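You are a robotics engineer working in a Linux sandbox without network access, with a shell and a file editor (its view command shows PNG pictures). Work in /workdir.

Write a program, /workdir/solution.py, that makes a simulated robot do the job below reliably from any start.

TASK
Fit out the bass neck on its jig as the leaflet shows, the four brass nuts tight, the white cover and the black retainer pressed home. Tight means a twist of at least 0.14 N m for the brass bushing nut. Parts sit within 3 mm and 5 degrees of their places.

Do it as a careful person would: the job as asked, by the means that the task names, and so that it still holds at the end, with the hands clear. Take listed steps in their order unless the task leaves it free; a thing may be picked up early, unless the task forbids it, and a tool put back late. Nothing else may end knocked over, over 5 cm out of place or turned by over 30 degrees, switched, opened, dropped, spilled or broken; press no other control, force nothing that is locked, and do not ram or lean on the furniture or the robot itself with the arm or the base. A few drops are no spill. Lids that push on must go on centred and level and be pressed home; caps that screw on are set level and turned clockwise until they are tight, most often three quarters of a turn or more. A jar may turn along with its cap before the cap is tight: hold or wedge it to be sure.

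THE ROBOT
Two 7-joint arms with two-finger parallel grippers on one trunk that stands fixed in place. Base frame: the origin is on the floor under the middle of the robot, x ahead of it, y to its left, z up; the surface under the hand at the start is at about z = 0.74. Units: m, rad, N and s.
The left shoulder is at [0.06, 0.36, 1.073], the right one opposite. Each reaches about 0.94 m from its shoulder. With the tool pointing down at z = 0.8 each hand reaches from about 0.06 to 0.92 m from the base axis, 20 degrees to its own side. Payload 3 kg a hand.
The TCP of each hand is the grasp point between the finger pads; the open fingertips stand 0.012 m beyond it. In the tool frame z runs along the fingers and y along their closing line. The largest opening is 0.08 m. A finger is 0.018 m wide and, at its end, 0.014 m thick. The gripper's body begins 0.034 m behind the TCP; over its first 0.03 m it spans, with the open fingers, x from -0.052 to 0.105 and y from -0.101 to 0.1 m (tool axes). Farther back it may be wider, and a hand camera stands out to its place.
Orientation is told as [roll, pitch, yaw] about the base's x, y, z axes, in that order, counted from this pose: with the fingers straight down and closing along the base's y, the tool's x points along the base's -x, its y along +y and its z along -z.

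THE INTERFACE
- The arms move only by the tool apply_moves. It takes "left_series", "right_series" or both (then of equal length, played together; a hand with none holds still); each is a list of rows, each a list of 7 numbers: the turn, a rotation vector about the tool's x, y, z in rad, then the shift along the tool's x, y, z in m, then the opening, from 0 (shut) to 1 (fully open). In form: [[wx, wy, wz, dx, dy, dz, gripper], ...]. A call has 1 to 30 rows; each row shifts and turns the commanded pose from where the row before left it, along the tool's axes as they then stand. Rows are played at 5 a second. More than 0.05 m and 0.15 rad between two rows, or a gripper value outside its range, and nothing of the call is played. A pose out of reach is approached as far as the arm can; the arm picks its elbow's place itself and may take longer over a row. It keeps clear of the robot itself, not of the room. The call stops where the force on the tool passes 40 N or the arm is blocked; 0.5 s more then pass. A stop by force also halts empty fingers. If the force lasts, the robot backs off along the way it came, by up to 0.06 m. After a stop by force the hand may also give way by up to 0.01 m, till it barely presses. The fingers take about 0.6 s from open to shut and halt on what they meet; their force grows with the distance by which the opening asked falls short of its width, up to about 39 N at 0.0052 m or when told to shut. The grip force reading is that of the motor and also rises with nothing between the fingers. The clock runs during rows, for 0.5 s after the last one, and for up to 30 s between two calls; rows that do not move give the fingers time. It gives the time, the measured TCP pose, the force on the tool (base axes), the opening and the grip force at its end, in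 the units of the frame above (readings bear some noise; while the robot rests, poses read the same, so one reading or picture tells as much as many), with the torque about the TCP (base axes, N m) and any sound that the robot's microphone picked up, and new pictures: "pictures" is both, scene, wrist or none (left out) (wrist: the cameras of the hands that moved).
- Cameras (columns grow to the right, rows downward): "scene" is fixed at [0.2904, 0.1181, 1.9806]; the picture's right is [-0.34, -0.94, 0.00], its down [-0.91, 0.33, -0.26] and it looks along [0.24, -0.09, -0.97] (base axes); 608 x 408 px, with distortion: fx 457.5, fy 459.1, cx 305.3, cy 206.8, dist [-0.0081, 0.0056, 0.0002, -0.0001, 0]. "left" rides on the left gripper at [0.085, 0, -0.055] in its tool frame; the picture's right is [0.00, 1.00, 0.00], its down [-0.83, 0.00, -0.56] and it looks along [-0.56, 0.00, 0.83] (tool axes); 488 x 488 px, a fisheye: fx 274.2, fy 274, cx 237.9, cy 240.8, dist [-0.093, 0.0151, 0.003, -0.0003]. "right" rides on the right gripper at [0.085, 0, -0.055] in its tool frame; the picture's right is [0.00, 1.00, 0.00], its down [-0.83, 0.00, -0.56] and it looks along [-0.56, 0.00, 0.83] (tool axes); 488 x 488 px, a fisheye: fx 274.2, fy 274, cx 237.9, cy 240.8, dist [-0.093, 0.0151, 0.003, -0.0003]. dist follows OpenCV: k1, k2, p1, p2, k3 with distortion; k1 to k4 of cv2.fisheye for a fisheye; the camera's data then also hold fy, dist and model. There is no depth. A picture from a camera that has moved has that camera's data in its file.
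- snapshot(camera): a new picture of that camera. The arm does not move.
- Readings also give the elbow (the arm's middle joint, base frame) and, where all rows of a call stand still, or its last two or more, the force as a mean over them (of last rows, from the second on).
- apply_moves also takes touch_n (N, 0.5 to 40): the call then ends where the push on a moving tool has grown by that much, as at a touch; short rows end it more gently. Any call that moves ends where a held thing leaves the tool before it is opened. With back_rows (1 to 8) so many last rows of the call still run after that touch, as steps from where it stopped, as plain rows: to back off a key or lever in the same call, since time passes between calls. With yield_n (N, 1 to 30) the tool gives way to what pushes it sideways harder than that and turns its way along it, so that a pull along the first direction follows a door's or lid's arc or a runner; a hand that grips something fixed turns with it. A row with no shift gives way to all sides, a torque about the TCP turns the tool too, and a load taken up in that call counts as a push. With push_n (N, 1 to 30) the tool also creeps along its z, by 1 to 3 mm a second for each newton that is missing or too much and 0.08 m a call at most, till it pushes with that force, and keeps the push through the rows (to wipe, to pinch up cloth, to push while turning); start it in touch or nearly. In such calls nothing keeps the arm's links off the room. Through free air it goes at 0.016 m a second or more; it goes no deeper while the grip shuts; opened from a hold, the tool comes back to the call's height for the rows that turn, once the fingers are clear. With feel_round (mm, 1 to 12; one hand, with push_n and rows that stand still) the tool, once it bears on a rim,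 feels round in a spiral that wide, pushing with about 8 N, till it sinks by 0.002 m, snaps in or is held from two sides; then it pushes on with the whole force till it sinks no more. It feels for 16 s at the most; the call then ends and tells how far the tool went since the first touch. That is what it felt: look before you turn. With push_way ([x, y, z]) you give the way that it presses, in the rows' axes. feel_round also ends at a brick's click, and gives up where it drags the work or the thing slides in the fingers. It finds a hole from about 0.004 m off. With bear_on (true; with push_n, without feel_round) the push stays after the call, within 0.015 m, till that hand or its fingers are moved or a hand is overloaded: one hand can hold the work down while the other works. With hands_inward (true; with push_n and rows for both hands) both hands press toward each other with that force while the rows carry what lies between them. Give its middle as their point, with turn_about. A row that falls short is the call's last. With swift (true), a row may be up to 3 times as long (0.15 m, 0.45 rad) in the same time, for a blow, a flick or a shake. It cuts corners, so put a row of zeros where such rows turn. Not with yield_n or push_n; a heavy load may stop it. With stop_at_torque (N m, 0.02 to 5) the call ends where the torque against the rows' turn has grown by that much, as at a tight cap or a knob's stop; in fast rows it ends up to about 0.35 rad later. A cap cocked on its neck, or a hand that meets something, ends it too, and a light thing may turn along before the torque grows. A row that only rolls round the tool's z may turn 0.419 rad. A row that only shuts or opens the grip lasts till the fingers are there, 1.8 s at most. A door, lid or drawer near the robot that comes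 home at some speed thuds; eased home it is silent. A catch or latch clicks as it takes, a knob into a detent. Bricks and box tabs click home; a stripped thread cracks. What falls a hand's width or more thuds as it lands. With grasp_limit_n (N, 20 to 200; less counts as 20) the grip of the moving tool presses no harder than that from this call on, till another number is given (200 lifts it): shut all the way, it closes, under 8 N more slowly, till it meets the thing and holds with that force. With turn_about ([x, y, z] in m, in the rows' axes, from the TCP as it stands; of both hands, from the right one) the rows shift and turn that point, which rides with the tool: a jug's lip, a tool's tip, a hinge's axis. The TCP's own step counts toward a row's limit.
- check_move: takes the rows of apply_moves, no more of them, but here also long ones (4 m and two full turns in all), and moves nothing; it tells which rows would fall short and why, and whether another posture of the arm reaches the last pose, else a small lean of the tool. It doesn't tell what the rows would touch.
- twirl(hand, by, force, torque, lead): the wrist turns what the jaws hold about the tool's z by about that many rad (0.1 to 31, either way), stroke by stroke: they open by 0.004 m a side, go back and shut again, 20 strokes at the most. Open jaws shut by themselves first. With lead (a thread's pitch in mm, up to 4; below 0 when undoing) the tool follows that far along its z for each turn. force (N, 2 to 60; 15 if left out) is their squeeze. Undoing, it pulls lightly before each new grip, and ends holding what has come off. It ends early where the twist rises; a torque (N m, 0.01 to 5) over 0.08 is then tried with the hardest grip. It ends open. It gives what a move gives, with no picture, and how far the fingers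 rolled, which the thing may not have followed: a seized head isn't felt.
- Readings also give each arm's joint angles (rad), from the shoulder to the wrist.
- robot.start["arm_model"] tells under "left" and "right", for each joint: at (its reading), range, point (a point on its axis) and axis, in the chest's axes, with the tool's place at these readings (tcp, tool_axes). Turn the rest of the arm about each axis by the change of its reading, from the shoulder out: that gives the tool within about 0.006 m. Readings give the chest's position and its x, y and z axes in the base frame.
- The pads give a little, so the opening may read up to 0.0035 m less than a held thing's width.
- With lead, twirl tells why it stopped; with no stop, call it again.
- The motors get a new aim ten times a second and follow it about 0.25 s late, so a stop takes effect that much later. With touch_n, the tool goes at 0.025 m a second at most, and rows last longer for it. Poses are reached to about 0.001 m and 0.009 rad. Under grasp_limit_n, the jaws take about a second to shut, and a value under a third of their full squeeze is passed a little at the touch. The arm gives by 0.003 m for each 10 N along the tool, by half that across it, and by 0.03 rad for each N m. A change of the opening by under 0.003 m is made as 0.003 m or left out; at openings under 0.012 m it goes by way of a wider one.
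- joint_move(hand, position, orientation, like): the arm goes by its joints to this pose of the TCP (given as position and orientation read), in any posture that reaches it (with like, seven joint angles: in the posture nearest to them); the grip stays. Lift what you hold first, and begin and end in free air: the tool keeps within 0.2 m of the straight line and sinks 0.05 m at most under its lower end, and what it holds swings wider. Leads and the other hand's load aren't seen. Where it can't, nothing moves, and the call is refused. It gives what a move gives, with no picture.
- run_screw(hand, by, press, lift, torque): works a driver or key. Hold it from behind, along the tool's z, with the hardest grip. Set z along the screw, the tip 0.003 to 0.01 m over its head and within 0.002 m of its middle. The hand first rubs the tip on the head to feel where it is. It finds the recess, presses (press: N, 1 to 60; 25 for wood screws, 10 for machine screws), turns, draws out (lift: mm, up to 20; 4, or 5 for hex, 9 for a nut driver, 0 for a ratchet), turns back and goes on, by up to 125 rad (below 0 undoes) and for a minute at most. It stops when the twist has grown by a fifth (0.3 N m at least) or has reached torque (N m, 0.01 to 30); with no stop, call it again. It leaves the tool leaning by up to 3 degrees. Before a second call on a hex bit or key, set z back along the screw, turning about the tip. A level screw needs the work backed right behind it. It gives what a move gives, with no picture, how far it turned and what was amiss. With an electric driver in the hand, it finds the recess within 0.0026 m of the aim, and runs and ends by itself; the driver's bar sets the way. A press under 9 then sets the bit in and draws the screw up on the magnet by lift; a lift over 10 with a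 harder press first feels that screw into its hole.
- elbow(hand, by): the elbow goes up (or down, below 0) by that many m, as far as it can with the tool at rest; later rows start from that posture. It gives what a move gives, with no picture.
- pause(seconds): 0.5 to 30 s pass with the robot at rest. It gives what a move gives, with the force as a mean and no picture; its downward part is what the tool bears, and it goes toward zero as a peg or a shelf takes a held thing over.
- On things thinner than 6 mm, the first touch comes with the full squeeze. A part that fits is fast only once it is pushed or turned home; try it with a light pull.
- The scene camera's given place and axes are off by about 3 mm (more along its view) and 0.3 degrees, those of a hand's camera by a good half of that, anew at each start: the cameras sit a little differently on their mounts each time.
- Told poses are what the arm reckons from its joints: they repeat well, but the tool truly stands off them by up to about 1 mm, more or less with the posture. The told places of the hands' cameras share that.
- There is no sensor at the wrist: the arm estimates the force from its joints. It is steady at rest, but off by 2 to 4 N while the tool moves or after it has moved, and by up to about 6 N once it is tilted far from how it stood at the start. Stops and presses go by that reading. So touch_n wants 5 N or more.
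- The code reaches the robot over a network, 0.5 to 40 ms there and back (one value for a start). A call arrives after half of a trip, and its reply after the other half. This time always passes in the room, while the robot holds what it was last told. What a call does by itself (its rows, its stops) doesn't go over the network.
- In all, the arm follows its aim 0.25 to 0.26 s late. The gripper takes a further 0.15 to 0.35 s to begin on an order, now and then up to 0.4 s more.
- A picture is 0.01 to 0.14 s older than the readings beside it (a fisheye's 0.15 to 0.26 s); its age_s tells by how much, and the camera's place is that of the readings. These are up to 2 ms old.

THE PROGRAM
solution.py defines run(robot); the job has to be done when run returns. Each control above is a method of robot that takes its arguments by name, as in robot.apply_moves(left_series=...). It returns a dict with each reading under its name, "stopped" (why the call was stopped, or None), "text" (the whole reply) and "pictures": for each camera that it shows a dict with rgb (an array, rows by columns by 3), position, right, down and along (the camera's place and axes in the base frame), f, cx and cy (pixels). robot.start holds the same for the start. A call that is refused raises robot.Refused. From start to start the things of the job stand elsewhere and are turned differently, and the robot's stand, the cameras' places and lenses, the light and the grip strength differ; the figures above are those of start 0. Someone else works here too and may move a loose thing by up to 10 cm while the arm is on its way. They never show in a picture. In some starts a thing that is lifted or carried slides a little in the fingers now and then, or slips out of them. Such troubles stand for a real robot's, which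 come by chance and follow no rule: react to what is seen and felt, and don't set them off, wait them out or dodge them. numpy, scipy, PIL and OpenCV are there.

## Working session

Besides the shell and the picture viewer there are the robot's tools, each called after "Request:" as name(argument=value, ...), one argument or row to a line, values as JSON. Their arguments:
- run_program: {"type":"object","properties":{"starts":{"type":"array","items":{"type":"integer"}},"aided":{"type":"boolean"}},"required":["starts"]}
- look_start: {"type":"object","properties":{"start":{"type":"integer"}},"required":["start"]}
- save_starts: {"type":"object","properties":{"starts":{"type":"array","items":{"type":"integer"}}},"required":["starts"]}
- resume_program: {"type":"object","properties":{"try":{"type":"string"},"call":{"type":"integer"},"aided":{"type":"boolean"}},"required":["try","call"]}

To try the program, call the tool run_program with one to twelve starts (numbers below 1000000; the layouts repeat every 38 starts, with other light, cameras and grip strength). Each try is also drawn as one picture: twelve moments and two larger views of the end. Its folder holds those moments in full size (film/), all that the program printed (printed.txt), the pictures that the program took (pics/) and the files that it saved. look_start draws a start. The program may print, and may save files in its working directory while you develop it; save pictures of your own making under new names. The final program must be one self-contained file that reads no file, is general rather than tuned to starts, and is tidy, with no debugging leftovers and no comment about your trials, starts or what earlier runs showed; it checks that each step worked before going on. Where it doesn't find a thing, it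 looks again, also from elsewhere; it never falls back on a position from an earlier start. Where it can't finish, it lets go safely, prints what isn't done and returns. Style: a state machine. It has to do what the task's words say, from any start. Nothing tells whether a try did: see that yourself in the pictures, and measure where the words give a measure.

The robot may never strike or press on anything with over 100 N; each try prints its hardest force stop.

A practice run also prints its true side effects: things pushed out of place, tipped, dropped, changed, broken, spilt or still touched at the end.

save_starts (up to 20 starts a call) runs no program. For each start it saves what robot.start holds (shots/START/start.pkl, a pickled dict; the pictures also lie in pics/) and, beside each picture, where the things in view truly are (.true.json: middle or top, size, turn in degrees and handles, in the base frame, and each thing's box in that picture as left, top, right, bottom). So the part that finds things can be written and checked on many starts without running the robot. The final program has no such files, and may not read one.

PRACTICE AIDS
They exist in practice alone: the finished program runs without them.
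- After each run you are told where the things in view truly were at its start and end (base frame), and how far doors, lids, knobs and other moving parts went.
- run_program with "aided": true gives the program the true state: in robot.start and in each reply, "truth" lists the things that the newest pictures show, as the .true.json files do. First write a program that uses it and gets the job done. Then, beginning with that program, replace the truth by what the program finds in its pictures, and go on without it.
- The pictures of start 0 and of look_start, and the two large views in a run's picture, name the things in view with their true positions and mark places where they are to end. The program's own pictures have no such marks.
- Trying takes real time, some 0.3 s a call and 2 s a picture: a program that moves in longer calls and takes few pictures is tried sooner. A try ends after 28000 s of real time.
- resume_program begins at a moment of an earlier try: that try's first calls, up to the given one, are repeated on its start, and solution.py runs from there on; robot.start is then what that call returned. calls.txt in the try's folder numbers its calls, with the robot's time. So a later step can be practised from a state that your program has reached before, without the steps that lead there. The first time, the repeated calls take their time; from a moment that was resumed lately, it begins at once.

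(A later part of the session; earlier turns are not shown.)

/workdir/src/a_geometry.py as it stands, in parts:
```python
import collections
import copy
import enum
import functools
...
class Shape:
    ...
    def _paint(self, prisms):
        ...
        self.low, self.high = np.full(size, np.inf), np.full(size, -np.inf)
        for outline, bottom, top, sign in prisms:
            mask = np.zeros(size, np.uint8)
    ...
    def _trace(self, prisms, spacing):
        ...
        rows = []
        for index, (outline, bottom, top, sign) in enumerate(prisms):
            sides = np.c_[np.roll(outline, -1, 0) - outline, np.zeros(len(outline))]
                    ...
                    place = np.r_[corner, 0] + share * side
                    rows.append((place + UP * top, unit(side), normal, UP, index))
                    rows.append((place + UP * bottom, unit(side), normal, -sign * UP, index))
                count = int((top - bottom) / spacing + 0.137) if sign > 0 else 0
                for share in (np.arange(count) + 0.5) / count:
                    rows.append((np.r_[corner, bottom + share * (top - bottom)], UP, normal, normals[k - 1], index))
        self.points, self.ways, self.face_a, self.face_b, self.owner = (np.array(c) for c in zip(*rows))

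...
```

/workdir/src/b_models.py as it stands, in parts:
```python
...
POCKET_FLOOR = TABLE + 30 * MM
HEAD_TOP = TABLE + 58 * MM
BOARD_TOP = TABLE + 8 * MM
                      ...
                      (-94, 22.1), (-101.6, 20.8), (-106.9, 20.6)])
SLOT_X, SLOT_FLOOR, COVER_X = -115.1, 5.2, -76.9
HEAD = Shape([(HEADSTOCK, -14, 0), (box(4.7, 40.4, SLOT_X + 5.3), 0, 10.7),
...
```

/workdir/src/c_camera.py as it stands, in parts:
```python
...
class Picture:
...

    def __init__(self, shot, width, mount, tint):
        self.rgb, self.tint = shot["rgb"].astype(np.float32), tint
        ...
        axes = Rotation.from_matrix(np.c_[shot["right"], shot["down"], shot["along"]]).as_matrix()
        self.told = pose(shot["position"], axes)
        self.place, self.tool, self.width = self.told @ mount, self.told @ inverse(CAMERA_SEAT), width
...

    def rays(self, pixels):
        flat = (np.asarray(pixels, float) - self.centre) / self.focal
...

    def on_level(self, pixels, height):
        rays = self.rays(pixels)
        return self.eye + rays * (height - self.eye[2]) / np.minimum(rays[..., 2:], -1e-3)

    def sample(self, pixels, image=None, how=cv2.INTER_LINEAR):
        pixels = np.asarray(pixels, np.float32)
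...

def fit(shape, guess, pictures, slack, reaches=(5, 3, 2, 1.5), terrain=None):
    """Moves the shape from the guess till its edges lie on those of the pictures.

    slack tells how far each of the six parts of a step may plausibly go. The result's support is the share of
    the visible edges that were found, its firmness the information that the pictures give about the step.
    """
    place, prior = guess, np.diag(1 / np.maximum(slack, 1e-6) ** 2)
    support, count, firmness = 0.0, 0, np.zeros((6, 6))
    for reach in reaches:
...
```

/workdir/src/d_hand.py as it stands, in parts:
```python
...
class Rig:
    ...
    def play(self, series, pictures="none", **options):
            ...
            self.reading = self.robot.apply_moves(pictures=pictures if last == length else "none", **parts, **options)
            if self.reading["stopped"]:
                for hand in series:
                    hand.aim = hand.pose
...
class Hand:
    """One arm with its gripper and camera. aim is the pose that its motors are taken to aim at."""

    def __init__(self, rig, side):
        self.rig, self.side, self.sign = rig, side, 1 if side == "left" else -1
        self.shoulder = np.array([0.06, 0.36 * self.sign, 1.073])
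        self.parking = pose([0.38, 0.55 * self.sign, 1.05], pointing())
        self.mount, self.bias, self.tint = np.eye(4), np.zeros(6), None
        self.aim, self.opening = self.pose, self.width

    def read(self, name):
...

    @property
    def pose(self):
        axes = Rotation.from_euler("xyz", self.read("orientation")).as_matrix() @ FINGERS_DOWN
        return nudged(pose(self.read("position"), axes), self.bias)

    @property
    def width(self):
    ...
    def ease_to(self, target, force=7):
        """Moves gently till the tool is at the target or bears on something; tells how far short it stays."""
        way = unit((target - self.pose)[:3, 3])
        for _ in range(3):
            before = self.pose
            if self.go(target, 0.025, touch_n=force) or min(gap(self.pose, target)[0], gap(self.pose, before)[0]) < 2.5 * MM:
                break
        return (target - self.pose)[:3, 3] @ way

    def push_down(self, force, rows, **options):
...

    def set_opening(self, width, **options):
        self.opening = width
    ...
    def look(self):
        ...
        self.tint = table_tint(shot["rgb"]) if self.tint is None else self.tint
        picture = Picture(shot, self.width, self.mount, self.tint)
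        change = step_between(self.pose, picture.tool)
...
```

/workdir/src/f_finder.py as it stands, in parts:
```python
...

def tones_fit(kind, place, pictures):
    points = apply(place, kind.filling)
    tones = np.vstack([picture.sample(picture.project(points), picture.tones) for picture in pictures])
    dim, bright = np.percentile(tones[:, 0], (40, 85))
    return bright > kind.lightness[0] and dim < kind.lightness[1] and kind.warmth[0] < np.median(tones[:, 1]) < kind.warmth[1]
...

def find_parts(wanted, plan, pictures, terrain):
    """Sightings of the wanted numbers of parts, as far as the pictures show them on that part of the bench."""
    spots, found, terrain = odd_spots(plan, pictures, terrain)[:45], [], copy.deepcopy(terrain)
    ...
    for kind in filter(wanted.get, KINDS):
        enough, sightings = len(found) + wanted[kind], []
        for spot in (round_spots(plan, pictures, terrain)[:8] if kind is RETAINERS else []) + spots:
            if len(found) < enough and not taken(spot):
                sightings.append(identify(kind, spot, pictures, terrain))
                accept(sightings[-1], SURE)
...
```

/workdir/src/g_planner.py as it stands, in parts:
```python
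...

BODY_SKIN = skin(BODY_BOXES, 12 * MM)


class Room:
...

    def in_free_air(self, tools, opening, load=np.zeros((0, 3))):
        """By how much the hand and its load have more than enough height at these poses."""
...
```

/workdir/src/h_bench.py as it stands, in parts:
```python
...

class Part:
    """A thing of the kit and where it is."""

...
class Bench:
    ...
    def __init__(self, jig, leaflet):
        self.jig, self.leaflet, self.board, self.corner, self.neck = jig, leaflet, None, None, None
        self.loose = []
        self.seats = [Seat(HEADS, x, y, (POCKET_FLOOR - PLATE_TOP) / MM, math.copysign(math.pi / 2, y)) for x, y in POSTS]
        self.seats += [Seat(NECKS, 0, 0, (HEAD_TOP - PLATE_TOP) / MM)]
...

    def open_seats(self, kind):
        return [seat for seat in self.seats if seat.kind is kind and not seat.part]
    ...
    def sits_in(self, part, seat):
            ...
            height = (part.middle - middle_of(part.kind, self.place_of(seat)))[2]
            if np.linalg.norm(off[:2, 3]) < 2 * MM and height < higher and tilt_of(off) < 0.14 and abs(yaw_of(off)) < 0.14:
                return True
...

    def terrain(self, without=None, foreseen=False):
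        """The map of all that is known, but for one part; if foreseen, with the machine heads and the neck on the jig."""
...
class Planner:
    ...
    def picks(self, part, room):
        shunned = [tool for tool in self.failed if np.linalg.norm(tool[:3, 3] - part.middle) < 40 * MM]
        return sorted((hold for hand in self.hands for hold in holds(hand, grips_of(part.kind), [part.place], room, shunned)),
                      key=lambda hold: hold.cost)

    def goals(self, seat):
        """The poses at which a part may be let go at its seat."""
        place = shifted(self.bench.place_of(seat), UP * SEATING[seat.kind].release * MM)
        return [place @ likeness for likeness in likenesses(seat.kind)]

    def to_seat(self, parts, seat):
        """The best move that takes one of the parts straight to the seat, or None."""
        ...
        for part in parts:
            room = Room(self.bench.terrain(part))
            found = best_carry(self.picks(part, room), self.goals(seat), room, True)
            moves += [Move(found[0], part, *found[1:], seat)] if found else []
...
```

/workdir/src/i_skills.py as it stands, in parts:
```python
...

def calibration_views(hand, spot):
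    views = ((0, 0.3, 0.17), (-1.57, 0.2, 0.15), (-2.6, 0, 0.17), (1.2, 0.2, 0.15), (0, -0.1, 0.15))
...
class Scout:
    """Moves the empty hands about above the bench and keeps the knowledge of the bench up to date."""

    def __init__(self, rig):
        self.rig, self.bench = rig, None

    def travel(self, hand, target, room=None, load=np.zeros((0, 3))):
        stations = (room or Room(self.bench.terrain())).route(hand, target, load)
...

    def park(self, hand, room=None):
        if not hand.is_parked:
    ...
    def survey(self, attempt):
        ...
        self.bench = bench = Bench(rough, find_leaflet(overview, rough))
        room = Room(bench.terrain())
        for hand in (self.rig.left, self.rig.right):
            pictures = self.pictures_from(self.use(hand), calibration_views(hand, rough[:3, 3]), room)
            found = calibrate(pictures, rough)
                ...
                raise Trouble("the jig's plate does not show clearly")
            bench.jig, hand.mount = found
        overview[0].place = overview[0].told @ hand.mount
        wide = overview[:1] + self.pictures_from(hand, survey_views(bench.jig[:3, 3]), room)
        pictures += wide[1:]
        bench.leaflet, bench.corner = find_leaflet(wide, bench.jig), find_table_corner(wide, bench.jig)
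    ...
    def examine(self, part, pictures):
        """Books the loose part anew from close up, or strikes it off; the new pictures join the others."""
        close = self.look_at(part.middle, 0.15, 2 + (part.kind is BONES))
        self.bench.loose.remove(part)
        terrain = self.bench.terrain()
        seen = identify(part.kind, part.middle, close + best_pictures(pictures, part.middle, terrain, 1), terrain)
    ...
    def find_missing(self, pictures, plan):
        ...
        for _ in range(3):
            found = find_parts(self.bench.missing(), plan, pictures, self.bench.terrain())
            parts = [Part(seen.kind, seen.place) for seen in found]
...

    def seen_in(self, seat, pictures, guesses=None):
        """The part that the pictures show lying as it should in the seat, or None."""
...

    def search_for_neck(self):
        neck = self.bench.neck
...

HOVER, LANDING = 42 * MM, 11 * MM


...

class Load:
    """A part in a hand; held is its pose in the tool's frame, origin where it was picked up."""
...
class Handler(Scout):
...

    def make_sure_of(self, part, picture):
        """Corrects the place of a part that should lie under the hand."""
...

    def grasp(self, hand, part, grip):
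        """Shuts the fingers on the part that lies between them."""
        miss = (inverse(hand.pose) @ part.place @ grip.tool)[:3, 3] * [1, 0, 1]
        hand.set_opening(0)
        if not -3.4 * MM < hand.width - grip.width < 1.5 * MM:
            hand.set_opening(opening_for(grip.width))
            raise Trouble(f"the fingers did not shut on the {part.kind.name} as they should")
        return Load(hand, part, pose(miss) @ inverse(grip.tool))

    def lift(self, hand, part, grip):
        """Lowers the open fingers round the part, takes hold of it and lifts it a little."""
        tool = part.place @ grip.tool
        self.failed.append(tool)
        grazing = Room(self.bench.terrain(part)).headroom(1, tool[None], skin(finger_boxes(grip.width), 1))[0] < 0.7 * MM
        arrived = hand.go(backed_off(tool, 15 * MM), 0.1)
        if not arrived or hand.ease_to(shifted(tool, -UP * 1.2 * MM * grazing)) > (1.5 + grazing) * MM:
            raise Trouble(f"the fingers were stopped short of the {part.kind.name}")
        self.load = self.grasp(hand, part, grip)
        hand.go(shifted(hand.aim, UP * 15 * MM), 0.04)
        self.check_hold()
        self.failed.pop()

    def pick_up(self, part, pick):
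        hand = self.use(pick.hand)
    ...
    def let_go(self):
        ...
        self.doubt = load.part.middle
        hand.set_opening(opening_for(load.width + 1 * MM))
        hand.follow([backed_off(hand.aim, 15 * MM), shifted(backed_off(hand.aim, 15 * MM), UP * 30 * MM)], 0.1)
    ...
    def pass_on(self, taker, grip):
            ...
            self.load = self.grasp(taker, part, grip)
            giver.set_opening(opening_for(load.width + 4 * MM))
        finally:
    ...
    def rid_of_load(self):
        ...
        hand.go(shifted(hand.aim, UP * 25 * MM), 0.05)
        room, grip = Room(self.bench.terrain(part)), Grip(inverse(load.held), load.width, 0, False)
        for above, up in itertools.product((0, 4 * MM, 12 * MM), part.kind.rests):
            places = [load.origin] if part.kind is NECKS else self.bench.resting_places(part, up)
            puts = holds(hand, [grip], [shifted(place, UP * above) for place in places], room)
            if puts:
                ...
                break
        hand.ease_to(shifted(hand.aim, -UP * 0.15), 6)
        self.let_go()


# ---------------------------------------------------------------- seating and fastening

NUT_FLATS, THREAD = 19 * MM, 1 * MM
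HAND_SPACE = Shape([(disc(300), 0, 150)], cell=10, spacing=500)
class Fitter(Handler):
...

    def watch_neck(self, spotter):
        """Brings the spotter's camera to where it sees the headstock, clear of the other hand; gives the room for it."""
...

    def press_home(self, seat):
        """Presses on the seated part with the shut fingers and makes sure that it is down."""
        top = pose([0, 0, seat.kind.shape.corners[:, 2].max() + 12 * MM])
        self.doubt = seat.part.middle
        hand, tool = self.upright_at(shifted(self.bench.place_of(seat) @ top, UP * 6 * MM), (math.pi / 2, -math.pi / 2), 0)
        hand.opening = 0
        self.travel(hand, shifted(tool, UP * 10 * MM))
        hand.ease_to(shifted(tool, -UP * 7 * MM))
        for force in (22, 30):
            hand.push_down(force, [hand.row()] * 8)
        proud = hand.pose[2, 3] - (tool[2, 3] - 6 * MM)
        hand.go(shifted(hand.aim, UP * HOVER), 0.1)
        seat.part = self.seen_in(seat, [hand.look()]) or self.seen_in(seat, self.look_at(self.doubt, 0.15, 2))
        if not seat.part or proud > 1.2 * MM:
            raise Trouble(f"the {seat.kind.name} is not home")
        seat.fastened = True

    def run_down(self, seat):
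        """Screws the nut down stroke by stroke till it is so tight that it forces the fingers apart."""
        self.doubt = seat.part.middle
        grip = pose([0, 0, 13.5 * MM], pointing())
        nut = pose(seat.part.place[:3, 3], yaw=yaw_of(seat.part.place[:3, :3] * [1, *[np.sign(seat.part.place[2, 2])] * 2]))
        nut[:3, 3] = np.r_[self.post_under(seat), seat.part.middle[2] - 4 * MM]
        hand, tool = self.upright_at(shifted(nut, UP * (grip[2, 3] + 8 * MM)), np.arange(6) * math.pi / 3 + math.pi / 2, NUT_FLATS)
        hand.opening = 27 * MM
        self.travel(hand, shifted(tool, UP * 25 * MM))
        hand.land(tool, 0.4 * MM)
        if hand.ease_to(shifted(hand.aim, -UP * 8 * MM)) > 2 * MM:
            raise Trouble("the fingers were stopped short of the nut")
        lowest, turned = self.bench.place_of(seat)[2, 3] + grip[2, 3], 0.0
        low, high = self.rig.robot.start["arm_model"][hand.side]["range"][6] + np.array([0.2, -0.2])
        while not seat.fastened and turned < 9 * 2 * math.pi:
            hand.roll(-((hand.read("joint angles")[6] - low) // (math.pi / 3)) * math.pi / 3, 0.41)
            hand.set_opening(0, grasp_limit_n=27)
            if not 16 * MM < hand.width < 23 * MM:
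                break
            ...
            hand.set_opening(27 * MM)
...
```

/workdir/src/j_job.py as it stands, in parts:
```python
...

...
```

```bash
cd /workdir && cp -r src src_019 && python3 - <<'E'
import re
def sub(f,a,b,n=1):
    s=open(f).read(); assert s.count(a)>=1,(f,a); assert n==0 or s.count(a)==n,(f,a,s.count(a)); open(f,'w').write(s.replace(a,b))
# ---- geometry / models
f='src/a_geometry.py'
sub(f,"import collections\nimport copy","import collections\nimport contextlib\nimport copy")
sub(f,"for index, (outline, bottom, top, sign) in enumerate(prisms):","for outline, bottom, top, sign in prisms:")
sub(f,"normal, UP, index))","normal, UP))"); sub(f,"normal, -sign * UP, index))","normal, -sign * UP))"); sub(f,"normals[k - 1], index))","normals[k - 1]))")
sub(f,"self.face_b, self.owner = ","self.face_b = ")
f='src/b_models.py'
sub(f,"HEAD_TOP = TABLE + 58 * MM","HEAD_TOP = TABLE + 58.7 * MM")
sub(f,"-115.1, 5.2, -76.9","-115.1, 6.2, -76.9")
# ---- camera
f='src/c_camera.py'
sub(f,"def __init__(self, shot, width, mount, tint):","def __init__(self, shot, width, mount, offset, tint):")
sub(f,'self.told = pose(shot["position"], axes)','self.told = pose(shot["position"] + offset, axes)')
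sub(f,'''    def on_level(self, pixels, height):
        rays = self.rays(pixels)
        return self.eye + rays * (height - self.eye[2]) / np.minimum(rays[..., 2:], -1e-3)

''','')
sub(f,"reaches=(5, 3, 2, 1.5), terrain=None):\n    \"\"\"Moves","reaches=(5, 3, 2, 1.5), terrain=None, pivot=None):\n    \"\"\"Moves")
sub(f,'''    slack tells how far each of the six parts of a step may plausibly go. The result's support is the share of
    the visible edges that were found, its firmness the information that the pictures give about the step.
    """
    place, prior = guess, np.diag(1 / np.maximum(slack, 1e-6) ** 2)
''','''    slack tells how far each of the six parts of a step may plausibly go, turning about the shape's origin or the pivot.
    The result's support is the share of the visible edges that were found, its firmness the information that the
    pictures give about the step.
    """
    at_pivot = np.eye(6)
    if pivot is not None:
        at_pivot[:3, 3:] = np.cross(np.eye(3), pivot - guess[:3, 3]).T
    place, prior = guess, at_pivot.T @ np.diag(1 / np.maximum(slack, 1e-6) ** 2) @ at_pivot
''')
# ---- hand
f='src/d_hand.py'
sub(f,'''            if self.reading["stopped"]:
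''','''            if self.reading["stopped"] or "out of reach" in self.reading["text"]:
''')
sub(f,'''    """One arm with its gripper and camera. aim is the pose that its motors are taken to aim at."""
''','''    """One arm with its gripper and camera.

    aim is the pose that its motors are taken to aim at. mount is how its camera truly sits, bias how far the tool's
    reading is off from what the camera's place tells, and offset brings that place into accord with the other hand's.
    """
''')
sub(f,'''        self.mount, self.bias, self.tint = np.eye(4), np.zeros(6), None
        self.aim, self.opening = self.pose, self.width
''','''        self.mount, self.bias, self.offset, self.tint = np.eye(4), np.zeros(6), np.zeros(3), None
        self.aim, self.opening, self.easy_posture = self.pose, self.width, list(self.read("joint angles"))
''')
sub(f,'''    @property
    def is_parked(self):''','''    @property
    def last_joint(self):
        return self.read("joint angles")[6]

    @property
    def is_parked(self):''')
sub(f,'''        """Moves gently till the tool is at the target or bears on something; tells how far short it stays."""
        way = unit((target - self.pose)[:3, 3])
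        for _ in range(3):
            before = self.pose
            if self.go(target, 0.025, touch_n=force) or min(gap(self.pose, target)[0], gap(self.pose, before)[0]) < 2.5 * MM:
                break
        return (target - self.pose)[:3, 3] @ way
''','''        """Moves gently till the tool is at the target or bears on something; tells how far short it is held up."""
        way = unit((target - self.pose)[:3, 3])
        for _ in range(3):
            before = self.pose
            free = self.go(target, 0.025, touch_n=force)
            short, gone = (target - self.pose)[:3, 3] @ way, gap(self.pose, before)[0]
            if short < 0.6 * MM or not free and min(short, gone) < 2.5 * MM:
                break
        return 0.0 if free else short
''')
sub(f,'''    def set_opening(self, width, **options):''','''    def unwind(self):
        """Takes the arm by its joints to the parking place, in a posture like the one it began with."""
        self.rig.reading = self.rig.robot.joint_move(hand=self.side, position=self.parking[:3, 3].tolist(),
                                                     orientation=[0.0, 0.0, 0.0], like=self.easy_posture)
        self.aim = self.pose

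    def set_opening(self, width, **options):''')
sub(f,"Picture(shot, self.width, self.mount, self.tint)","Picture(shot, self.width, self.mount, self.offset, self.tint)")
# ---- finder
f='src/f_finder.py'
sub(f,'''def tones_fit(kind, place, pictures):
    points = apply(place, kind.filling)
    tones = np.vstack([picture.sample(picture.project(points), picture.tones) for picture in pictures])
    dim, bright''','''def tones_on(kind, place, pictures):
    """The tones that the pictures have where the part would be."""
    points = apply(place, kind.filling)
    return np.vstack([picture.sample(picture.project(points), picture.tones)[picture.shows(points)] for picture in pictures])


def tones_fit(kind, place, pictures):
    tones = tones_on(kind, place, pictures)
    if len(tones) < 10:
        return False
    dim, bright''')
sub(f,'''def find_parts(wanted, plan, pictures, terrain):
    """Sightings of the wanted numbers of parts, as far as the pictures show them on that part of the bench."""''','''def find_parts(wanted, plan, pictures, terrain, last_seen):
    """Sightings of the wanted numbers of parts, on that part of the bench or where such a part was last seen."""''')
sub(f,'''        enough, sightings = len(found) + wanted[kind], []
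        for spot in (round_spots(plan, pictures, terrain)[:8] if kind is RETAINERS else []) + spots:
''','''        enough, sightings = len(found) + wanted[kind], []
        circles = round_spots(plan, pictures, terrain)[:8] if kind is RETAINERS else []
        for spot in last_seen.get(kind, []) + circles + spots:
''')
# ---- bench
f='src/h_bench.py'
sub(f,'''        self.loose = []
''','''        self.loose, self.last_seen = [], {}
''')
sub(f,"np.linalg.norm(off[:2, 3]) < 2 * MM and","np.linalg.norm(off[:2, 3]) < 2.5 * MM and")
sub(f,'''    def terrain(self, without=None, foreseen=False):''','''    def strike_off(self, part):
        """Forgets a loose part, all but the spot where it was."""
        self.loose.remove(part)
        self.last_seen[part.kind] = [part.middle]

    def is_done(self, kind):
        return all(seat.part and (seat.fastened or kind not in FASTENED) for seat in self.seats if seat.kind is kind)

    def terrain(self, without=None, foreseen=False):''')
sub(f,'''class Part:
''','''FASTENED = (NUTS, RETAINERS, COVERS)


class Part:
''')
sub(f,'''        shunned = [tool for tool in self.failed if np.linalg.norm(tool[:3, 3] - part.middle) < 40 * MM]
        return sorted((hold for hand in self.hands for hold in holds(hand, grips_of(part.kind), [part.place], room, shunned)),
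''','''        """The holds in which the part can be picked up. The neck is for the left hand, so that the arms need not cross."""
        shunned = [tool for tool in self.failed if np.linalg.norm(tool[:3, 3] - part.middle) < 40 * MM]
        hands = [hand for hand in self.hands if hand.side == "left" or part.kind is not NECKS]
        return sorted((hold for hand in hands for hold in holds(hand, grips_of(part.kind), [part.place], room, shunned)),
''')
E
grep -n "\.rays(" src/*.py; grep -n "SLOT_FLOOR" src/*.py | cut -c1-150
```

```text
src/b_models.py:17:SLOT_X, SLOT_FLOOR, COVER_X = -115.1, 6.2, -76.9
src/b_models.py:19:              (mirrored([(-107.5, 20.2), (-200, 21.9)]), 2, SLOT_FLOOR), (mirrored([(SLOT_X - 3, 20.3), (-200, 21.9)]), 2, 10.7)],
src/h_bench.py:43:        self.seats += [Seat(BONES, SLOT_X, 0, SLOT_FLOOR, math.pi / 2), Seat(RETAINERS, 0, 0, -8), Seat(COVERS, COVER_X, 0, -6.7)]
```

```bash
cd /workdir && python3 - <<'E'
def sub(f,a,b,n=1):
    s=open(f).read(); assert s.count(a)>=1,(f,a); assert n==0 or s.count(a)==n,(f,a,s.count(a)); open(f,'w').write(s.replace(a,b))
def between(f,a,b,new):
    s=open(f).read(); i=s.index(a); j=s.index(b,i) if b else len(s); open(f,'w').write(s[:i]+new+s[j:])
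sub('src/b_models.py',"-115.1, 6.2,","-115.1, 6.9,")
between('src/c_camera.py','    def rays(self, pixels):','    def sample(','')
f='src/i_skills.py'
between(f,'    def travel(self, hand','    def park(','''    def travel(self, hand, target, room=None, load=NO_LOAD):
        """Takes the hand and the points of its load over everything to the target. A cramped arm starts afresh."""
        room, speed = room or Room(self.bench.terrain()), 0.15 if len(load) else 0.24
        arrived = hand.follow(room.route(hand, target, load), speed)
        if not arrived and not self.rig.reading["stopped"] and (np.abs(load) < 0.1).all():
            hand.follow(room.route(hand, hand.parking, load), speed)
            if hand.pose[2, 3] > 0.95:
                hand.unwind()
                arrived = hand.follow(room.route(hand, target, load), speed)
        if not arrived:
            raise Trouble(f"the {hand.side} hand did not get to where it should")

''')
sub(f,'''        room = Room(bench.terrain())
        for hand in (self.rig.left, self.rig.right):
''','''        room, plates = Room(bench.terrain()), []
        for hand in (self.rig.left, self.rig.right):
''')
sub(f,'''            bench.jig, hand.mount = found
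''','''            bench.jig, hand.mount = found
            plates.append(bench.jig[:3, 3])
        self.rig.left.offset += plates[1] - plates[0]
''')
sub(f,'''        close = self.look_at(part.middle, 0.15, 2 + (part.kind is BONES))
        self.bench.loose.remove(part)
''','''        close = self.look_at(part.middle, 0.15, 2 + (part.kind is BONES))
        self.bench.strike_off(part)
''')
sub(f,"find_parts(self.bench.missing(), plan, pictures, self.bench.terrain())","find_parts(self.bench.missing(), plan, pictures, self.bench.terrain(), self.bench.last_seen)")
between(f,'    def seen_in(','    def search_for_neck','''    def seen_in(self, seat, pictures, guesses=()):
        """The part that the pictures show lying as it should in the seat, or None. An empty seat on the neck looks pink."""
        kind, place, terrain = seat.kind, self.bench.place_of(seat), self.bench.terrain(seat.part)
        views = best_pictures(pictures, place[:3, 3], terrain, 3)
        guesses = [*guesses] + [shifted(place, UP * height * MM) @ likeness for height in HEIGHTS.get(kind, (0,))
                                for likeness in likenesses(kind)[:4 if kind is NUTS else 1]]
        loose = slack(1.2, 0.5 * len(views), 1.5, 4 * (kind.period > 10))
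        fits = [fit(kind.shape, guess, views, loose, (4, 3, 2, 1.5), terrain) for guess in guesses]
        for seen in sorted(fits, key=lambda one: -one.support):
            part = Part(kind, seen.place)
            if seen.support > 0.4 and self.bench.sits_in(part, seat) and tones_fit(kind, seen.place, views):
                if np.median(tones_on(kind, seen.place, views)[:, 2]) > -0.08:
                    return part
        return None

    def confirm(self, seat, pictures, guesses=()):
        """Makes sure that a part lies in the seat, from these pictures or else from new ones."""
        self.doubt = self.bench.place_of(seat)[:3, 3]
        seat.part = self.seen_in(seat, pictures, guesses) or self.seen_in(seat, self.look_at(self.doubt, 0.15, 2), guesses)
        if not seat.part:
            seat.fastened = False
            raise Trouble(f"the {seat.kind.name} does not lie in its seat as it should")

    def anchor(self, pictures):
        """Corrects the place of the neck on the jig, if it is there, from pictures taken from several sides."""
        neck = self.bench.neck
        if self.bench.is_done(NECKS):
            place = best_fit(HEAD, [neck.place], pictures, slack(2, 0.3, 0.2, 0.5), 0.4)
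            neck.place = neck.place if place is None else place

    def review(self, kinds, along=0):
        """Looks the headstock's place over from three sides, so many mm along it, and the seats of these kinds."""
        pictures = self.look_at(apply(self.bench.jig, [along * MM, 0, HEAD_TOP - PLATE_TOP]), 0.16, 3)
        self.anchor(pictures)
        for seat in self.bench.seats:
            if seat.kind in kinds:
                self.confirm(seat, pictures, [seat.part.place])

    def search_near(self, spot):
        """Takes stock round the spot: of the parts that should lie there, the seat that is due and the missing parts."""
        bench, middle = self.bench, np.r_[np.maximum(spot[:2], self.bench.corner + 60 * MM), TABLE + 20 * MM]
        pictures = self.look_at(middle, 0.22, 3)
        for part in [part for part in bench.loose if np.abs(part.middle - middle)[:2].max() < 0.15]:
            terrain = bench.terrain(part)
            views = best_pictures(pictures, part.middle, terrain, 3)
            if views:
                seen = refine(part.kind, part.place, views, terrain, is_level(part.place))
                if seen.score < LIKELY or gap(seen.place, part.place)[0] > 2.5 * MM:
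                    bench.strike_off(part)
                elif np.linalg.norm((part.middle - spot)[:2]) < 5 * MM:
                    self.examine(part, pictures)
        due = next((seat for seat in bench.seats if not seat.part), None)
        if due and due.kind in bench.missing():
            due.part = self.seen_in(due, pictures)
        self.find_missing(pictures, bench.around(middle, 0.16))

    def search_for(self, kind):
        """Looks where such a part was last seen and then over the whole table, patch by patch, till one turns up."""
        bench, lacking = self.bench, self.bench.missing()[kind]
        patches = [bench.jig[:3, 3] + [x, y, 0] for y in (-0.15, -0.38, 0.08, 0.3, 0.52) for x in (-0.13, 0.1)]
        for last in bench.last_seen.get(kind, []):
            patches = [last] + sorted(patches, key=lambda spot: np.linalg.norm(spot - last))
        for spot in patches:
            self.search_near(spot)
            if bench.missing().get(kind, 0) < lacking:
                return
        raise Trouble(f"a {kind.name} is nowhere to be seen")

''')
sub(f,'''    """Moves the empty hands about above the bench and keeps the knowledge of the bench up to date."""

    def __init__(self, rig):
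        self.rig, self.bench = rig, None
''','''    """Moves the hands about above the bench and keeps what is known of it up to date.

    doubt is the spot to look at if the step in hand fails.
    """

    def __init__(self, rig):
        self.rig, self.bench, self.doubt = rig, None, None
''')
sub(f,'''def calibration_views(''','''# The heights (mm) above their final places at which parts may stand in their seats.
HEIGHTS = {WASHERS: (0, 2), NUTS: (0, 3, 6), RETAINERS: (0, 2), COVERS: (0.5, 2)}


def calibration_views(''')
sub('src/g_planner.py','BODY_SKIN = skin(BODY_BOXES, 12 * MM)\n','BODY_SKIN, NO_LOAD = skin(BODY_BOXES, 12 * MM), np.zeros((0, 3))\n')
sub('src/g_planner.py','opening, load=np.zeros((0, 3))):','opening, load=NO_LOAD):')
between(f,'class Load:','    def make_sure_of','''# How a part may have moved in the fingers: not at all, across them, along them, or swinging. For each the shifts along the
# tool's x and z (mm) and the turns about its y (degrees) to try, how far a fit may then go in these three, and a bonus.
SLIPS = [([(0, 0, 0)], (0.6, 0.3, 1), 0.05),
         ([(x, 0, 0) for x in (-6, -4, -2, 2, 4, 6)], (1.5, 0.3, 1), 0),
         ([(0, z, 0) for z in (-3, 2, 4, 7, 10)], (0.5, 1.5, 1), 0),
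         ([(0, 0, angle) for angle in (-30, -18, -7, 7, 18, 30)], (0.6, 0.6, 6), 0)]


class Load:
    """A part in a hand; held is its pose in the tool's frame, width its width there, origin where it was picked up."""

    def __init__(self, hand, part, held, width):
        self.hand, self.part, self.held, self.width = hand, part, held, width
        self.squeezed, self.origin = hand.width, part.place

    @property
    def grip(self):
        return Grip(inverse(self.held), self.width, 0, True)

    def is_there(self):
        return self.hand.width > max(self.squeezed - 3.5 * MM, 0.5 * self.squeezed)

    def tool_for(self, place, above=0.0):
        return shifted(place, UP * above) @ inverse(self.held)

    def correct(self, picture):
        """Corrects the pose in the hand from a picture of that hand."""
        kind, view = self.part.kind, [picture.from_tool()]
        points = apply(self.held, kind.shape.points)
        pinched = (np.abs(points[:, 0]) < 9 * MM) & (np.abs(points[:, 2] - 2 * MM) < 10 * MM)
        pivot = points[pinched].sum(0) / max(pinched.sum(), 1)
        yaws, found = (0, -0.12, 0.12, -0.25, 0.25) if kind.period > 10 else (0,), []
        for steps, (across, along, swing), bonus in SLIPS:
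            loose = np.r_[np.array([across, 0.3, along]) * MM, np.radians([0.7, swing, 2 * (kind.period > 10)])]
            for (x, z, angle), yaw in itertools.product(steps, yaws):
                shift = np.array([x, 0, z]) * MM
                guess = pose(pivot + shift, turn([0, math.radians(angle), 0])) @ pose(-pivot) @ self.held @ pose(yaw=yaw)
                found.append((fit(kind.shape, guess, view, loose, (3, 2, 1.5, 1.5), pivot=pivot + shift), bonus))
        expected = max(found[0][0].count, 15)
        self.held = max(found, key=lambda one: one[0].support * min(one[0].count / expected, 1) + one[1])[0].place


class Handler(Scout):
    """Picks parts up, passes them on, drags them and sets them down. failed holds the tool's poses that did not serve."""

    def __init__(self, rig):
        super().__init__(rig)
        self.load, self.failed = None, []

    @contextlib.contextmanager
    def trying(self, tool):
        try:
            yield
        except Trouble:
            self.failed.append(tool)
            raise

    def check_hold(self):
        if not self.load.is_there():
            raise Trouble(f"the {self.load.part.kind.name} has slipped out of the fingers")

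    def carry(self, target):
        load = self.load
        try:
            self.travel(load.hand, target, Room(self.bench.terrain(load.part)), apply(load.held, load.part.kind.shape.points[::3]))
        finally:
            self.check_hold()

    def hover_over(self, hand, part, relative):
        """Brings the hand over a pose that is given in the part's frame."""
        self.doubt = part.middle
        with self.trying(part.place @ relative):
            self.travel(hand, shifted(backed_off(part.place @ relative, 15 * MM), UP * 30 * MM))

''')
between(f,'    def grasp(self','    def pick_up(','''    def grasp(self, hand, part, grip):
        """Shuts the fingers on the part that lies between them; a nut may turn its flats to them."""
        miss = (inverse(hand.pose) @ part.place @ grip.tool)[:3, 3] * [1, 0, 1]
        hand.set_opening(0)
        least = NUT_FLATS if part.kind is NUTS else grip.width
        if not least - 3.4 * MM < hand.width < grip.width + 1.5 * MM:
            hand.set_opening(opening_for(grip.width))
            raise Trouble(f"the fingers did not shut on the {part.kind.name} as they should")
        return Load(hand, part, pose(miss) @ inverse(grip.tool), grip.width)

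    def lift(self, hand, part, grip):
        """Lowers the open fingers round the part, takes hold of it and lifts it a little."""
        tool = part.place @ grip.tool
        grazing = Room(self.bench.terrain(part)).headroom(1, tool[None], skin(finger_boxes(grip.width), 1))[0] < 0.7 * MM
        with self.trying(tool):
            arrived = hand.go(backed_off(tool, 15 * MM), 0.1)
            if not arrived or hand.ease_to(shifted(tool, -UP * 1.2 * MM * grazing)) > (1.5 + grazing) * MM:
                raise Trouble(f"the fingers were stopped short of the {part.kind.name}")
            self.load = self.grasp(hand, part, grip)
            hand.go(shifted(hand.aim, UP * 15 * MM), 0.04)
            self.check_hold()

''')
sub(f,"hand.set_opening(opening_for(load.width + 1 * MM))","hand.set_opening(opening_for(load.width))")
sub(f,"giver.set_opening(opening_for(load.width + 4 * MM))","giver.set_opening(opening_for(load.width + 3 * MM))")
sub(f,'''        room, grip = Room(self.bench.terrain(part)), Grip(inverse(load.held), load.width, 0, False)
''','''        room = Room(self.bench.terrain(part))
''')
sub(f,"puts = holds(hand, [grip], [shifted(","puts = holds(hand, [load.grip], [shifted(")
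sub(f,'''        hand.ease_to(shifted(hand.aim, -UP * 0.15), 6)
        self.let_go()
''','''        hand.ease_to(shifted(hand.aim, -UP * 0.15), 6)
        self.let_go()
        if part.kind is not NECKS:
            self.examine(part, [hand.look()])
''')
sub(f,'HOVER, LANDING = 42 * MM, 11 * MM\n','HOVER, LANDING, NUT_FLATS = 42 * MM, 11 * MM, 19 * MM\n')
between(f,'NUT_FLATS, THREAD = 19','    def watch_neck','''THREAD, SIXTH = 1 * MM, math.pi / 3
HAND_SPACE = Shape([(disc(300), 0, 150)], cell=10, spacing=500)


class Fitter(Handler):
    """Puts parts into their seats and fastens them."""

    def hover_at_seat(self, seat, goal):
        """Brings the load over its goal and looks how it is held; gives the goal, or another if that now serves better."""
        load, hand = self.load, self.load.hand
        self.carry(load.tool_for(goal, HOVER))
        load.correct(hand.look())
        room = Room(self.bench.terrain(load.part))
        if np.isinf(room.crowding(load.tool_for(goal, 3 * MM)[None], load.width)[0]):
            puts = holds(hand, [load.grip], [shifted(one, UP * 3 * MM) for one in self.bench.goals(seat)], room)
            if not puts:
                raise Trouble(f"the {seat.kind.name} lies badly in the fingers")
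            goal = shifted(puts[0].place, -UP * 3 * MM)
            self.carry(load.tool_for(goal, HOVER))
        return goal

    def insert(self, seat, goal, attempt):
        """One try at taking the load down to its goal in the seat; tells whether it went in."""
        load, hand, how = self.load, self.load.hand, SEATING[seat.kind]
        goal = nudged(goal, np.r_[0, 0, 0, UP * (0, 0, 0.025, -0.025)[attempt]])

        def still_to_go():
            return middle_of(seat.kind, hand.pose @ load.held)[2] - middle_of(seat.kind, goal)[2]

        if not hand.land(load.tool_for(goal, LANDING - how.release * MM), 0.3 * MM):
            return False
        hand.ease_to(shifted(hand.aim, -UP * (still_to_go() + 1.2 * MM)))
        if still_to_go() > 2 * MM and how.feel:
            hand.push_down(how.force, [hand.row()] * 3, feel_round=how.feel + attempt // 2)
        self.check_hold()
        return still_to_go() < 2.5 * MM

    def seat_load(self, seat, goal):
        """Takes the load to its goal in the seat and leaves it there."""
        load, hand = self.load, self.load.hand
        for attempt in range(4):
            goal = self.hover_at_seat(seat, goal)
            if self.insert(seat, goal, attempt):
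                break
            hand.go(shifted(hand.aim, UP * 20 * MM), 0.05)
        else:
            raise Trouble(f"the {seat.kind.name} does not go into its seat")
        self.let_go()
        self.bench.strike_off(load.part)
        self.confirm(seat, [hand.look()], [load.part.place])

''')
between(f,'    def press_home(',None,'''    def press_home(self, seat):
        """Presses on the seated part with the shut fingers, harder if it does not snap in, and makes sure that it is down."""
        self.doubt, home = seat.part.middle, self.bench.place_of(seat) @ pose([0, 0, seat.kind.shape.corners[:, 2].max() + 12 * MM])
        hand, tool = self.upright_at(shifted(home, UP * 6 * MM), (math.pi / 2, -math.pi / 2), 0)
        hand.opening = 0
        self.travel(hand, shifted(tool, UP * 10 * MM))
        if hand.ease_to(shifted(tool, -UP * 7 * MM)) < 6 * MM:
            for force in (22, 28):
                hand.push_down(force, [hand.row()] * 8)
                if snapped := "snap" in self.rig.reading["text"]:
                    break
            seat.fastened = (hand.pose - home)[2, 3] < (2.5 if snapped else 1.5) * MM
        hand.go(shifted(hand.aim, UP * HOVER), 0.1)
        self.confirm(seat, [hand.look()])
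        if not seat.fastened:
            raise Trouble(f"the {seat.kind.name} is not home")

    def tighten(self, seat):
        """Screws the nut down and makes sure of it. One that has not caught the thread is booked as loose again."""
        self.doubt = seat.part.middle
        hand, tight = self.run_down(seat.part, middle_of(NUTS, self.bench.place_of(seat)))
        pictures = [hand.look()] + self.look_at(self.doubt, 0.15, 2)
        self.anchor(pictures)
        self.confirm(seat, pictures)
        height = seat.part.middle[2] - middle_of(NUTS, self.bench.place_of(seat))[2]
        seat.fastened = tight and height < 2.5 * MM
        if not tight and height > 4.5 * MM:
            self.bench.loose.append(seat.part)
            seat.part = None
        if not seat.fastened:
            raise Trouble("a nut is not down tight")

    def run_down(self, nut, final):
        """Turns the nut stroke by stroke till it forces the fingers apart; tells by which hand, and whether it did."""
        over = np.r_[(nut.middle + final)[:2] / 2, nut.middle[2] + 17.5 * MM]
        flats = math.atan2(nut.place[1, 0], nut.place[0, 0])
        hand, tool = self.upright_at(pose(over, yaw=flats), (np.arange(6) + 1.5) * SIXTH, NUT_FLATS)
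        hand.opening = 27 * MM
        self.travel(hand, shifted(tool, UP * 25 * MM))
        if not hand.land(tool, 0.4 * MM) or hand.ease_to(shifted(tool, -UP * 8 * MM)) > 2 * MM:
            raise Trouble("the fingers were stopped short of the nut")
        low, high = self.rig.robot.start["arm_model"][hand.side]["range"][6] + np.array([0.05, -0.05])
        tight, turns = False, 0.0
        while not tight and turns < 9:
            height = max(nut.middle[2] - final[2] - THREAD * turns, 0)
            upright = pose(np.r_[over[:2], final[2] + 9.5 * MM + height], pointing(yaw_of(hand.pose[:3, :3] @ FINGERS_DOWN)))
            if gap(hand.pose, upright)[0] > 0.7 * MM:
                hand.go(upright, 0.02)
            hand.roll(-((hand.last_joint - low) // SIXTH) * SIXTH, 0.41)
            hand.set_opening(0, grasp_limit_n=27)
            start, gripped = hand.last_joint, 16 * MM < hand.width < 23 * MM
            tight = gripped and self.stroke(hand, high, height)
            turns += max(hand.last_joint - start, SIXTH) / (2 * math.pi)
            hand.set_opening(27 * MM)
            if not gripped:
                break
        hand.go(shifted(hand.aim, UP * HOVER), 0.1, grasp_limit_n=200)
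        hand.roll((low + high) / 2 - hand.last_joint, 0.41)
        return hand, tight

    @staticmethod
    def stroke(hand, end, height):
        """Turns the held nut till the last joint is near the end, following the thread down; tells whether the nut is tight.

        Where the twist rises, small steps show whether the nut's corners part the fingers, which takes some 0.25 N m.
        """
        narrowest, probes = hand.width, 0
        step, torque = (0.41, 0.22) if height > 2 * MM else (0.2, 0.17)
        for _ in range(40):
            angle = end - hand.last_joint
            if angle < 0.5 and not probes or angle < 0.1:
                break
            if probes:
                hand.roll(0.08, 0.04)
                probes -= 1
            elif not hand.roll(angle, step, THREAD * angle / (2 * math.pi) * (height > 0), stop_at_torque=torque):
                probes = 7
            if narrowest < NUT_FLATS + 0.3 * MM and hand.width > narrowest + 0.6 * MM:
                return True
            narrowest = min(narrowest, hand.width)
        return False
''')
f='src/h_bench.py'
between(f,'    def goals(self, seat):','    def to_seat(','')
sub(f,'self.goals(seat)','self.bench.goals(seat)',0)
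sub(f,'''    def open_seats(self, kind):''','''    def goals(self, seat):
        """The poses at which a part may be let go at its seat."""
        place = shifted(self.place_of(seat), UP * SEATING[seat.kind].release * MM)
        return [place @ likeness for likeness in likenesses(seat.kind)]

    def open_seats(self, kind):''')
f='src/j_job.py'
sub(f,'State = enum.Enum("State"','State = enum.IntEnum("State"')
sub(f,'MOST_ROUNDS, MOST_TROUBLES = 30, 8','MOST_ROUNDS, MOST_TROUBLES = 40, 10')
between(f,'    def fit_next(self):','    def make(self','''    def fit_next(self):
        """Fastens a seated part of this state's kind, or brings the next one on, or goes on to the next state."""
        kind, fitter = KIND_OF[self.state], self.fitter
        slack_seats = [seat for seat in self.bench.seats if seat.kind is kind and seat.part and not seat.fastened]
        parts = [self.bench.neck] if kind is NECKS else self.bench.lying(kind)
        if self.bench.is_done(kind):
            if kind in (HEADS, WASHERS, NUTS):
                fitter.review([kind], -45 if kind is NUTS else 0)
            return State(self.state + 1)
        if kind in FASTENED and slack_seats:
            (fitter.tighten if kind is NUTS else fitter.press_home)(slack_seats[0])
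        elif not parts:
            fitter.search_for(kind)
        else:
            fitter.doubt = parts[0].middle
            self.make(self.planner.next_move(parts, self.bench.open_seats(kind)[0]))
        return self.state

''')
between(f,'    def inspect(self):','    def finish(self','''    def inspect(self):
        self.fitter.review((NUTS, BONES, RETAINERS, COVERS), -45)
        return State.DONE

    def recover(self):
        """Frees the hands, looks anew at the place of the trouble, and goes back to the first step that is not done."""
        fitter = self.fitter
        self.free_hands()
        if self.interrupted is State.NECK:
            fitter.search_for_neck()
        elif fitter.doubt is not None:
            fitter.search_near(fitter.doubt)
        if self.interrupted > State.NECK:
            fitter.review([], -45)
        return min([self.interrupted] + self.undone())

    def undone(self):
        return [state for state, kind in KIND_OF.items() if not (self.bench and self.bench.is_done(kind))]

    def free_hands(self):
        """Sets down what is held, or strikes off what has slipped out, and lifts the hands off the work."""
        fitter = self.fitter
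        if fitter.load and fitter.load.is_there():
            fitter.rid_of_load()
        elif fitter.load:
            load, fitter.load = fitter.load, None
            if load.part is not self.bench.neck:
                load.part.place = load.hand.pose @ load.held
                fitter.doubt = load.part.middle
                self.bench.strike_off(load.part)
        for hand in fitter.rig.hands:
            if hand.aim[2, 3] < 0.9:
                hand.go(shifted(hand.aim, UP * 40 * MM), 0.08)

''')
sub(f,'''            steps = [state.name.lower().replace("_", " ") for state in KIND_OF if state.value >= self.interrupted.value]
''','''            steps = [state.name.lower().replace("_", " ") for state in self.undone()]
''')
E
dev/build.sh && python3 dev/names.py | grep -v "unused local"; sed -n '/def seat_neck/,/def upright_at/p' src/i_skills.py | head -5; cat dev/t5.py dev/t6.py | head -50
```

```text
2225 solution.py
unused globals ['run']
foreign attrs ['CORNER', 'Counter', 'IntEnum', 'Refused', 'SIZE', 'T', '_replace', 'all', 'any', 'append', 'apply_moves', 'argmax', 'argmin', 'as_matrix', 'as_rotvec', 'astype', 'cholesky', 'contextmanager', 'cost', 'default_rng', 'depths', 'feel', 'filled', 'firmness', 'fitting', 'force', 'get', 'inv', 'items', 'join', 'joint_move', 'least_squares', 'lower', 'masked_array', 'max', 'mean', 'median', 'min', 'namedtuple', 'norm', 'outer', 'penalty', 'pick', 'put', 'ravel', 'release', 'remove', 'replace', 'reshape', 'round', 'score', 'seat', 'shift', 'size', 'solve', 'sort', 'spot', 'start', 'sum', 'support', 'take', 'tolist', 'transpose', 'uniform', 'values', 'x', 'yaws']
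unused defs ['run']
long lines 16
    def seat_neck(self, seat, pick):
        """One hand lays the neck over the posts while the other's camera guides it."""
        bench, neck, hand, spotter = self.bench, self.bench.neck, pick.hand, self.rig.other(pick.hand)
        hand.opening = opening_for(pick.grip.width)
        self.hover_over(self.use(hand), neck, pick.grip.tool)
from t4 import *
import lib
def work(s):
    V,G,T,te,c=scene(s); S=V[1:12]; t0=time.time()
    plan=Plan(c+.008,G[:2,3]+[.33,.25],1.5*MM)
    F=find_parts({K:K.count for K in KINDS},plan,S,te); out=f'== {s} {time.time()-t0:.0f}s'; ims=[]; pickle.dump([(f.kind.name,f.place) for f in F],open(f'parts{s}.pkl','wb'))
    for K in KINDS:
        out+=f'\n {K.name[:5]}'
        for f in F:
            if f is None: out+=' |'; continue
            if f.kind is not K: continue
            m=middle_of(K,f.place); j=int(np.argmin([np.linalg.norm(m-t['centre']) for t in T])); d=np.linalg.norm(m-T[j]['centre'])
            ok=KN[T[j]['name'][:4]] is K and d<.005; dt=abs(math.degrees(tilt_of(f.place))-T[j]['tilt'])
            out+=f" {f.score:.2f}"+('' if is_level(f.place) else '~')+('' if ok else f"X{T[j]['name'][:2]}{d*1e3:.0f}")+(f'(tilt {dt:.0f})' if ok and dt>3 else '')
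            if ok and K in(BONES,COVERS,RETAINERS): g=identify(K,m,V[12:],te); out+=f"[{g.score:.2f} {abs(math.degrees(tilt_of(g.place))-T[j]['tilt']):.0f}]" if g.score else '[none]'
            if K is BONES: out+=f' groove {groove_depth(f.place,best_pictures(S,m,te,4)):.2f}'
            if not ok and f.score>.42: ims.append(zoom((best_pictures(S,m,te,1)+nearest(S,m,1))[0],m,.04,200,[(K.shape,f.place)]))
    return out.replace('\n',';'),ims
if __name__=='__main__':
    import multiprocessing as mp
    cv2.setNumThreads(1); ims=[]
    with mp.Pool(2) as p:
        for r,i in p.imap(work,[int(a) for a in sys.argv[1:]] or STARTS): print(r,flush=True); ims+=i
    if ims: show(ims[:42],7)
from t4 import *
ims=[]
for s,n in ((15,'trus'),(10,'bone'),(24,'bone'),(19,'bras'),(25,'bras'),(18,'bras')):
    V,G,T,te,c=scene(s); K=KN[n]; S=V[12:] if n=='bone' else V[1:12]
    for t in [t for t in T if t['name'][:4]==n]:
        c=np.array(t['centre']); f=identify(K,c,S,te); f=f if f.score else f._replace(place=tp(t))
        if n=='bras' and is_level(f.place): continue
        vs=best_pictures(S,c,te,4); print(s,t['centre'],t['foot_top_z'],t['tilt'],fmt(f.place),round(f.score,2),len(vs),sunk(K,f.place,te))
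        if 0:
            for g in guesses(K,c,vs,te)[:6]: print('    ',fmt(g),sunk(K,g,te),refine(K,g,vs,te,False).score,sunk(K,refine(K,g,vs,te,False).place,te))
        ims+=[zoom(v,c,.035,280,[(K.shape,f.place)]) for v in (vs*4)[:4]]
show(ims,4+0)
```

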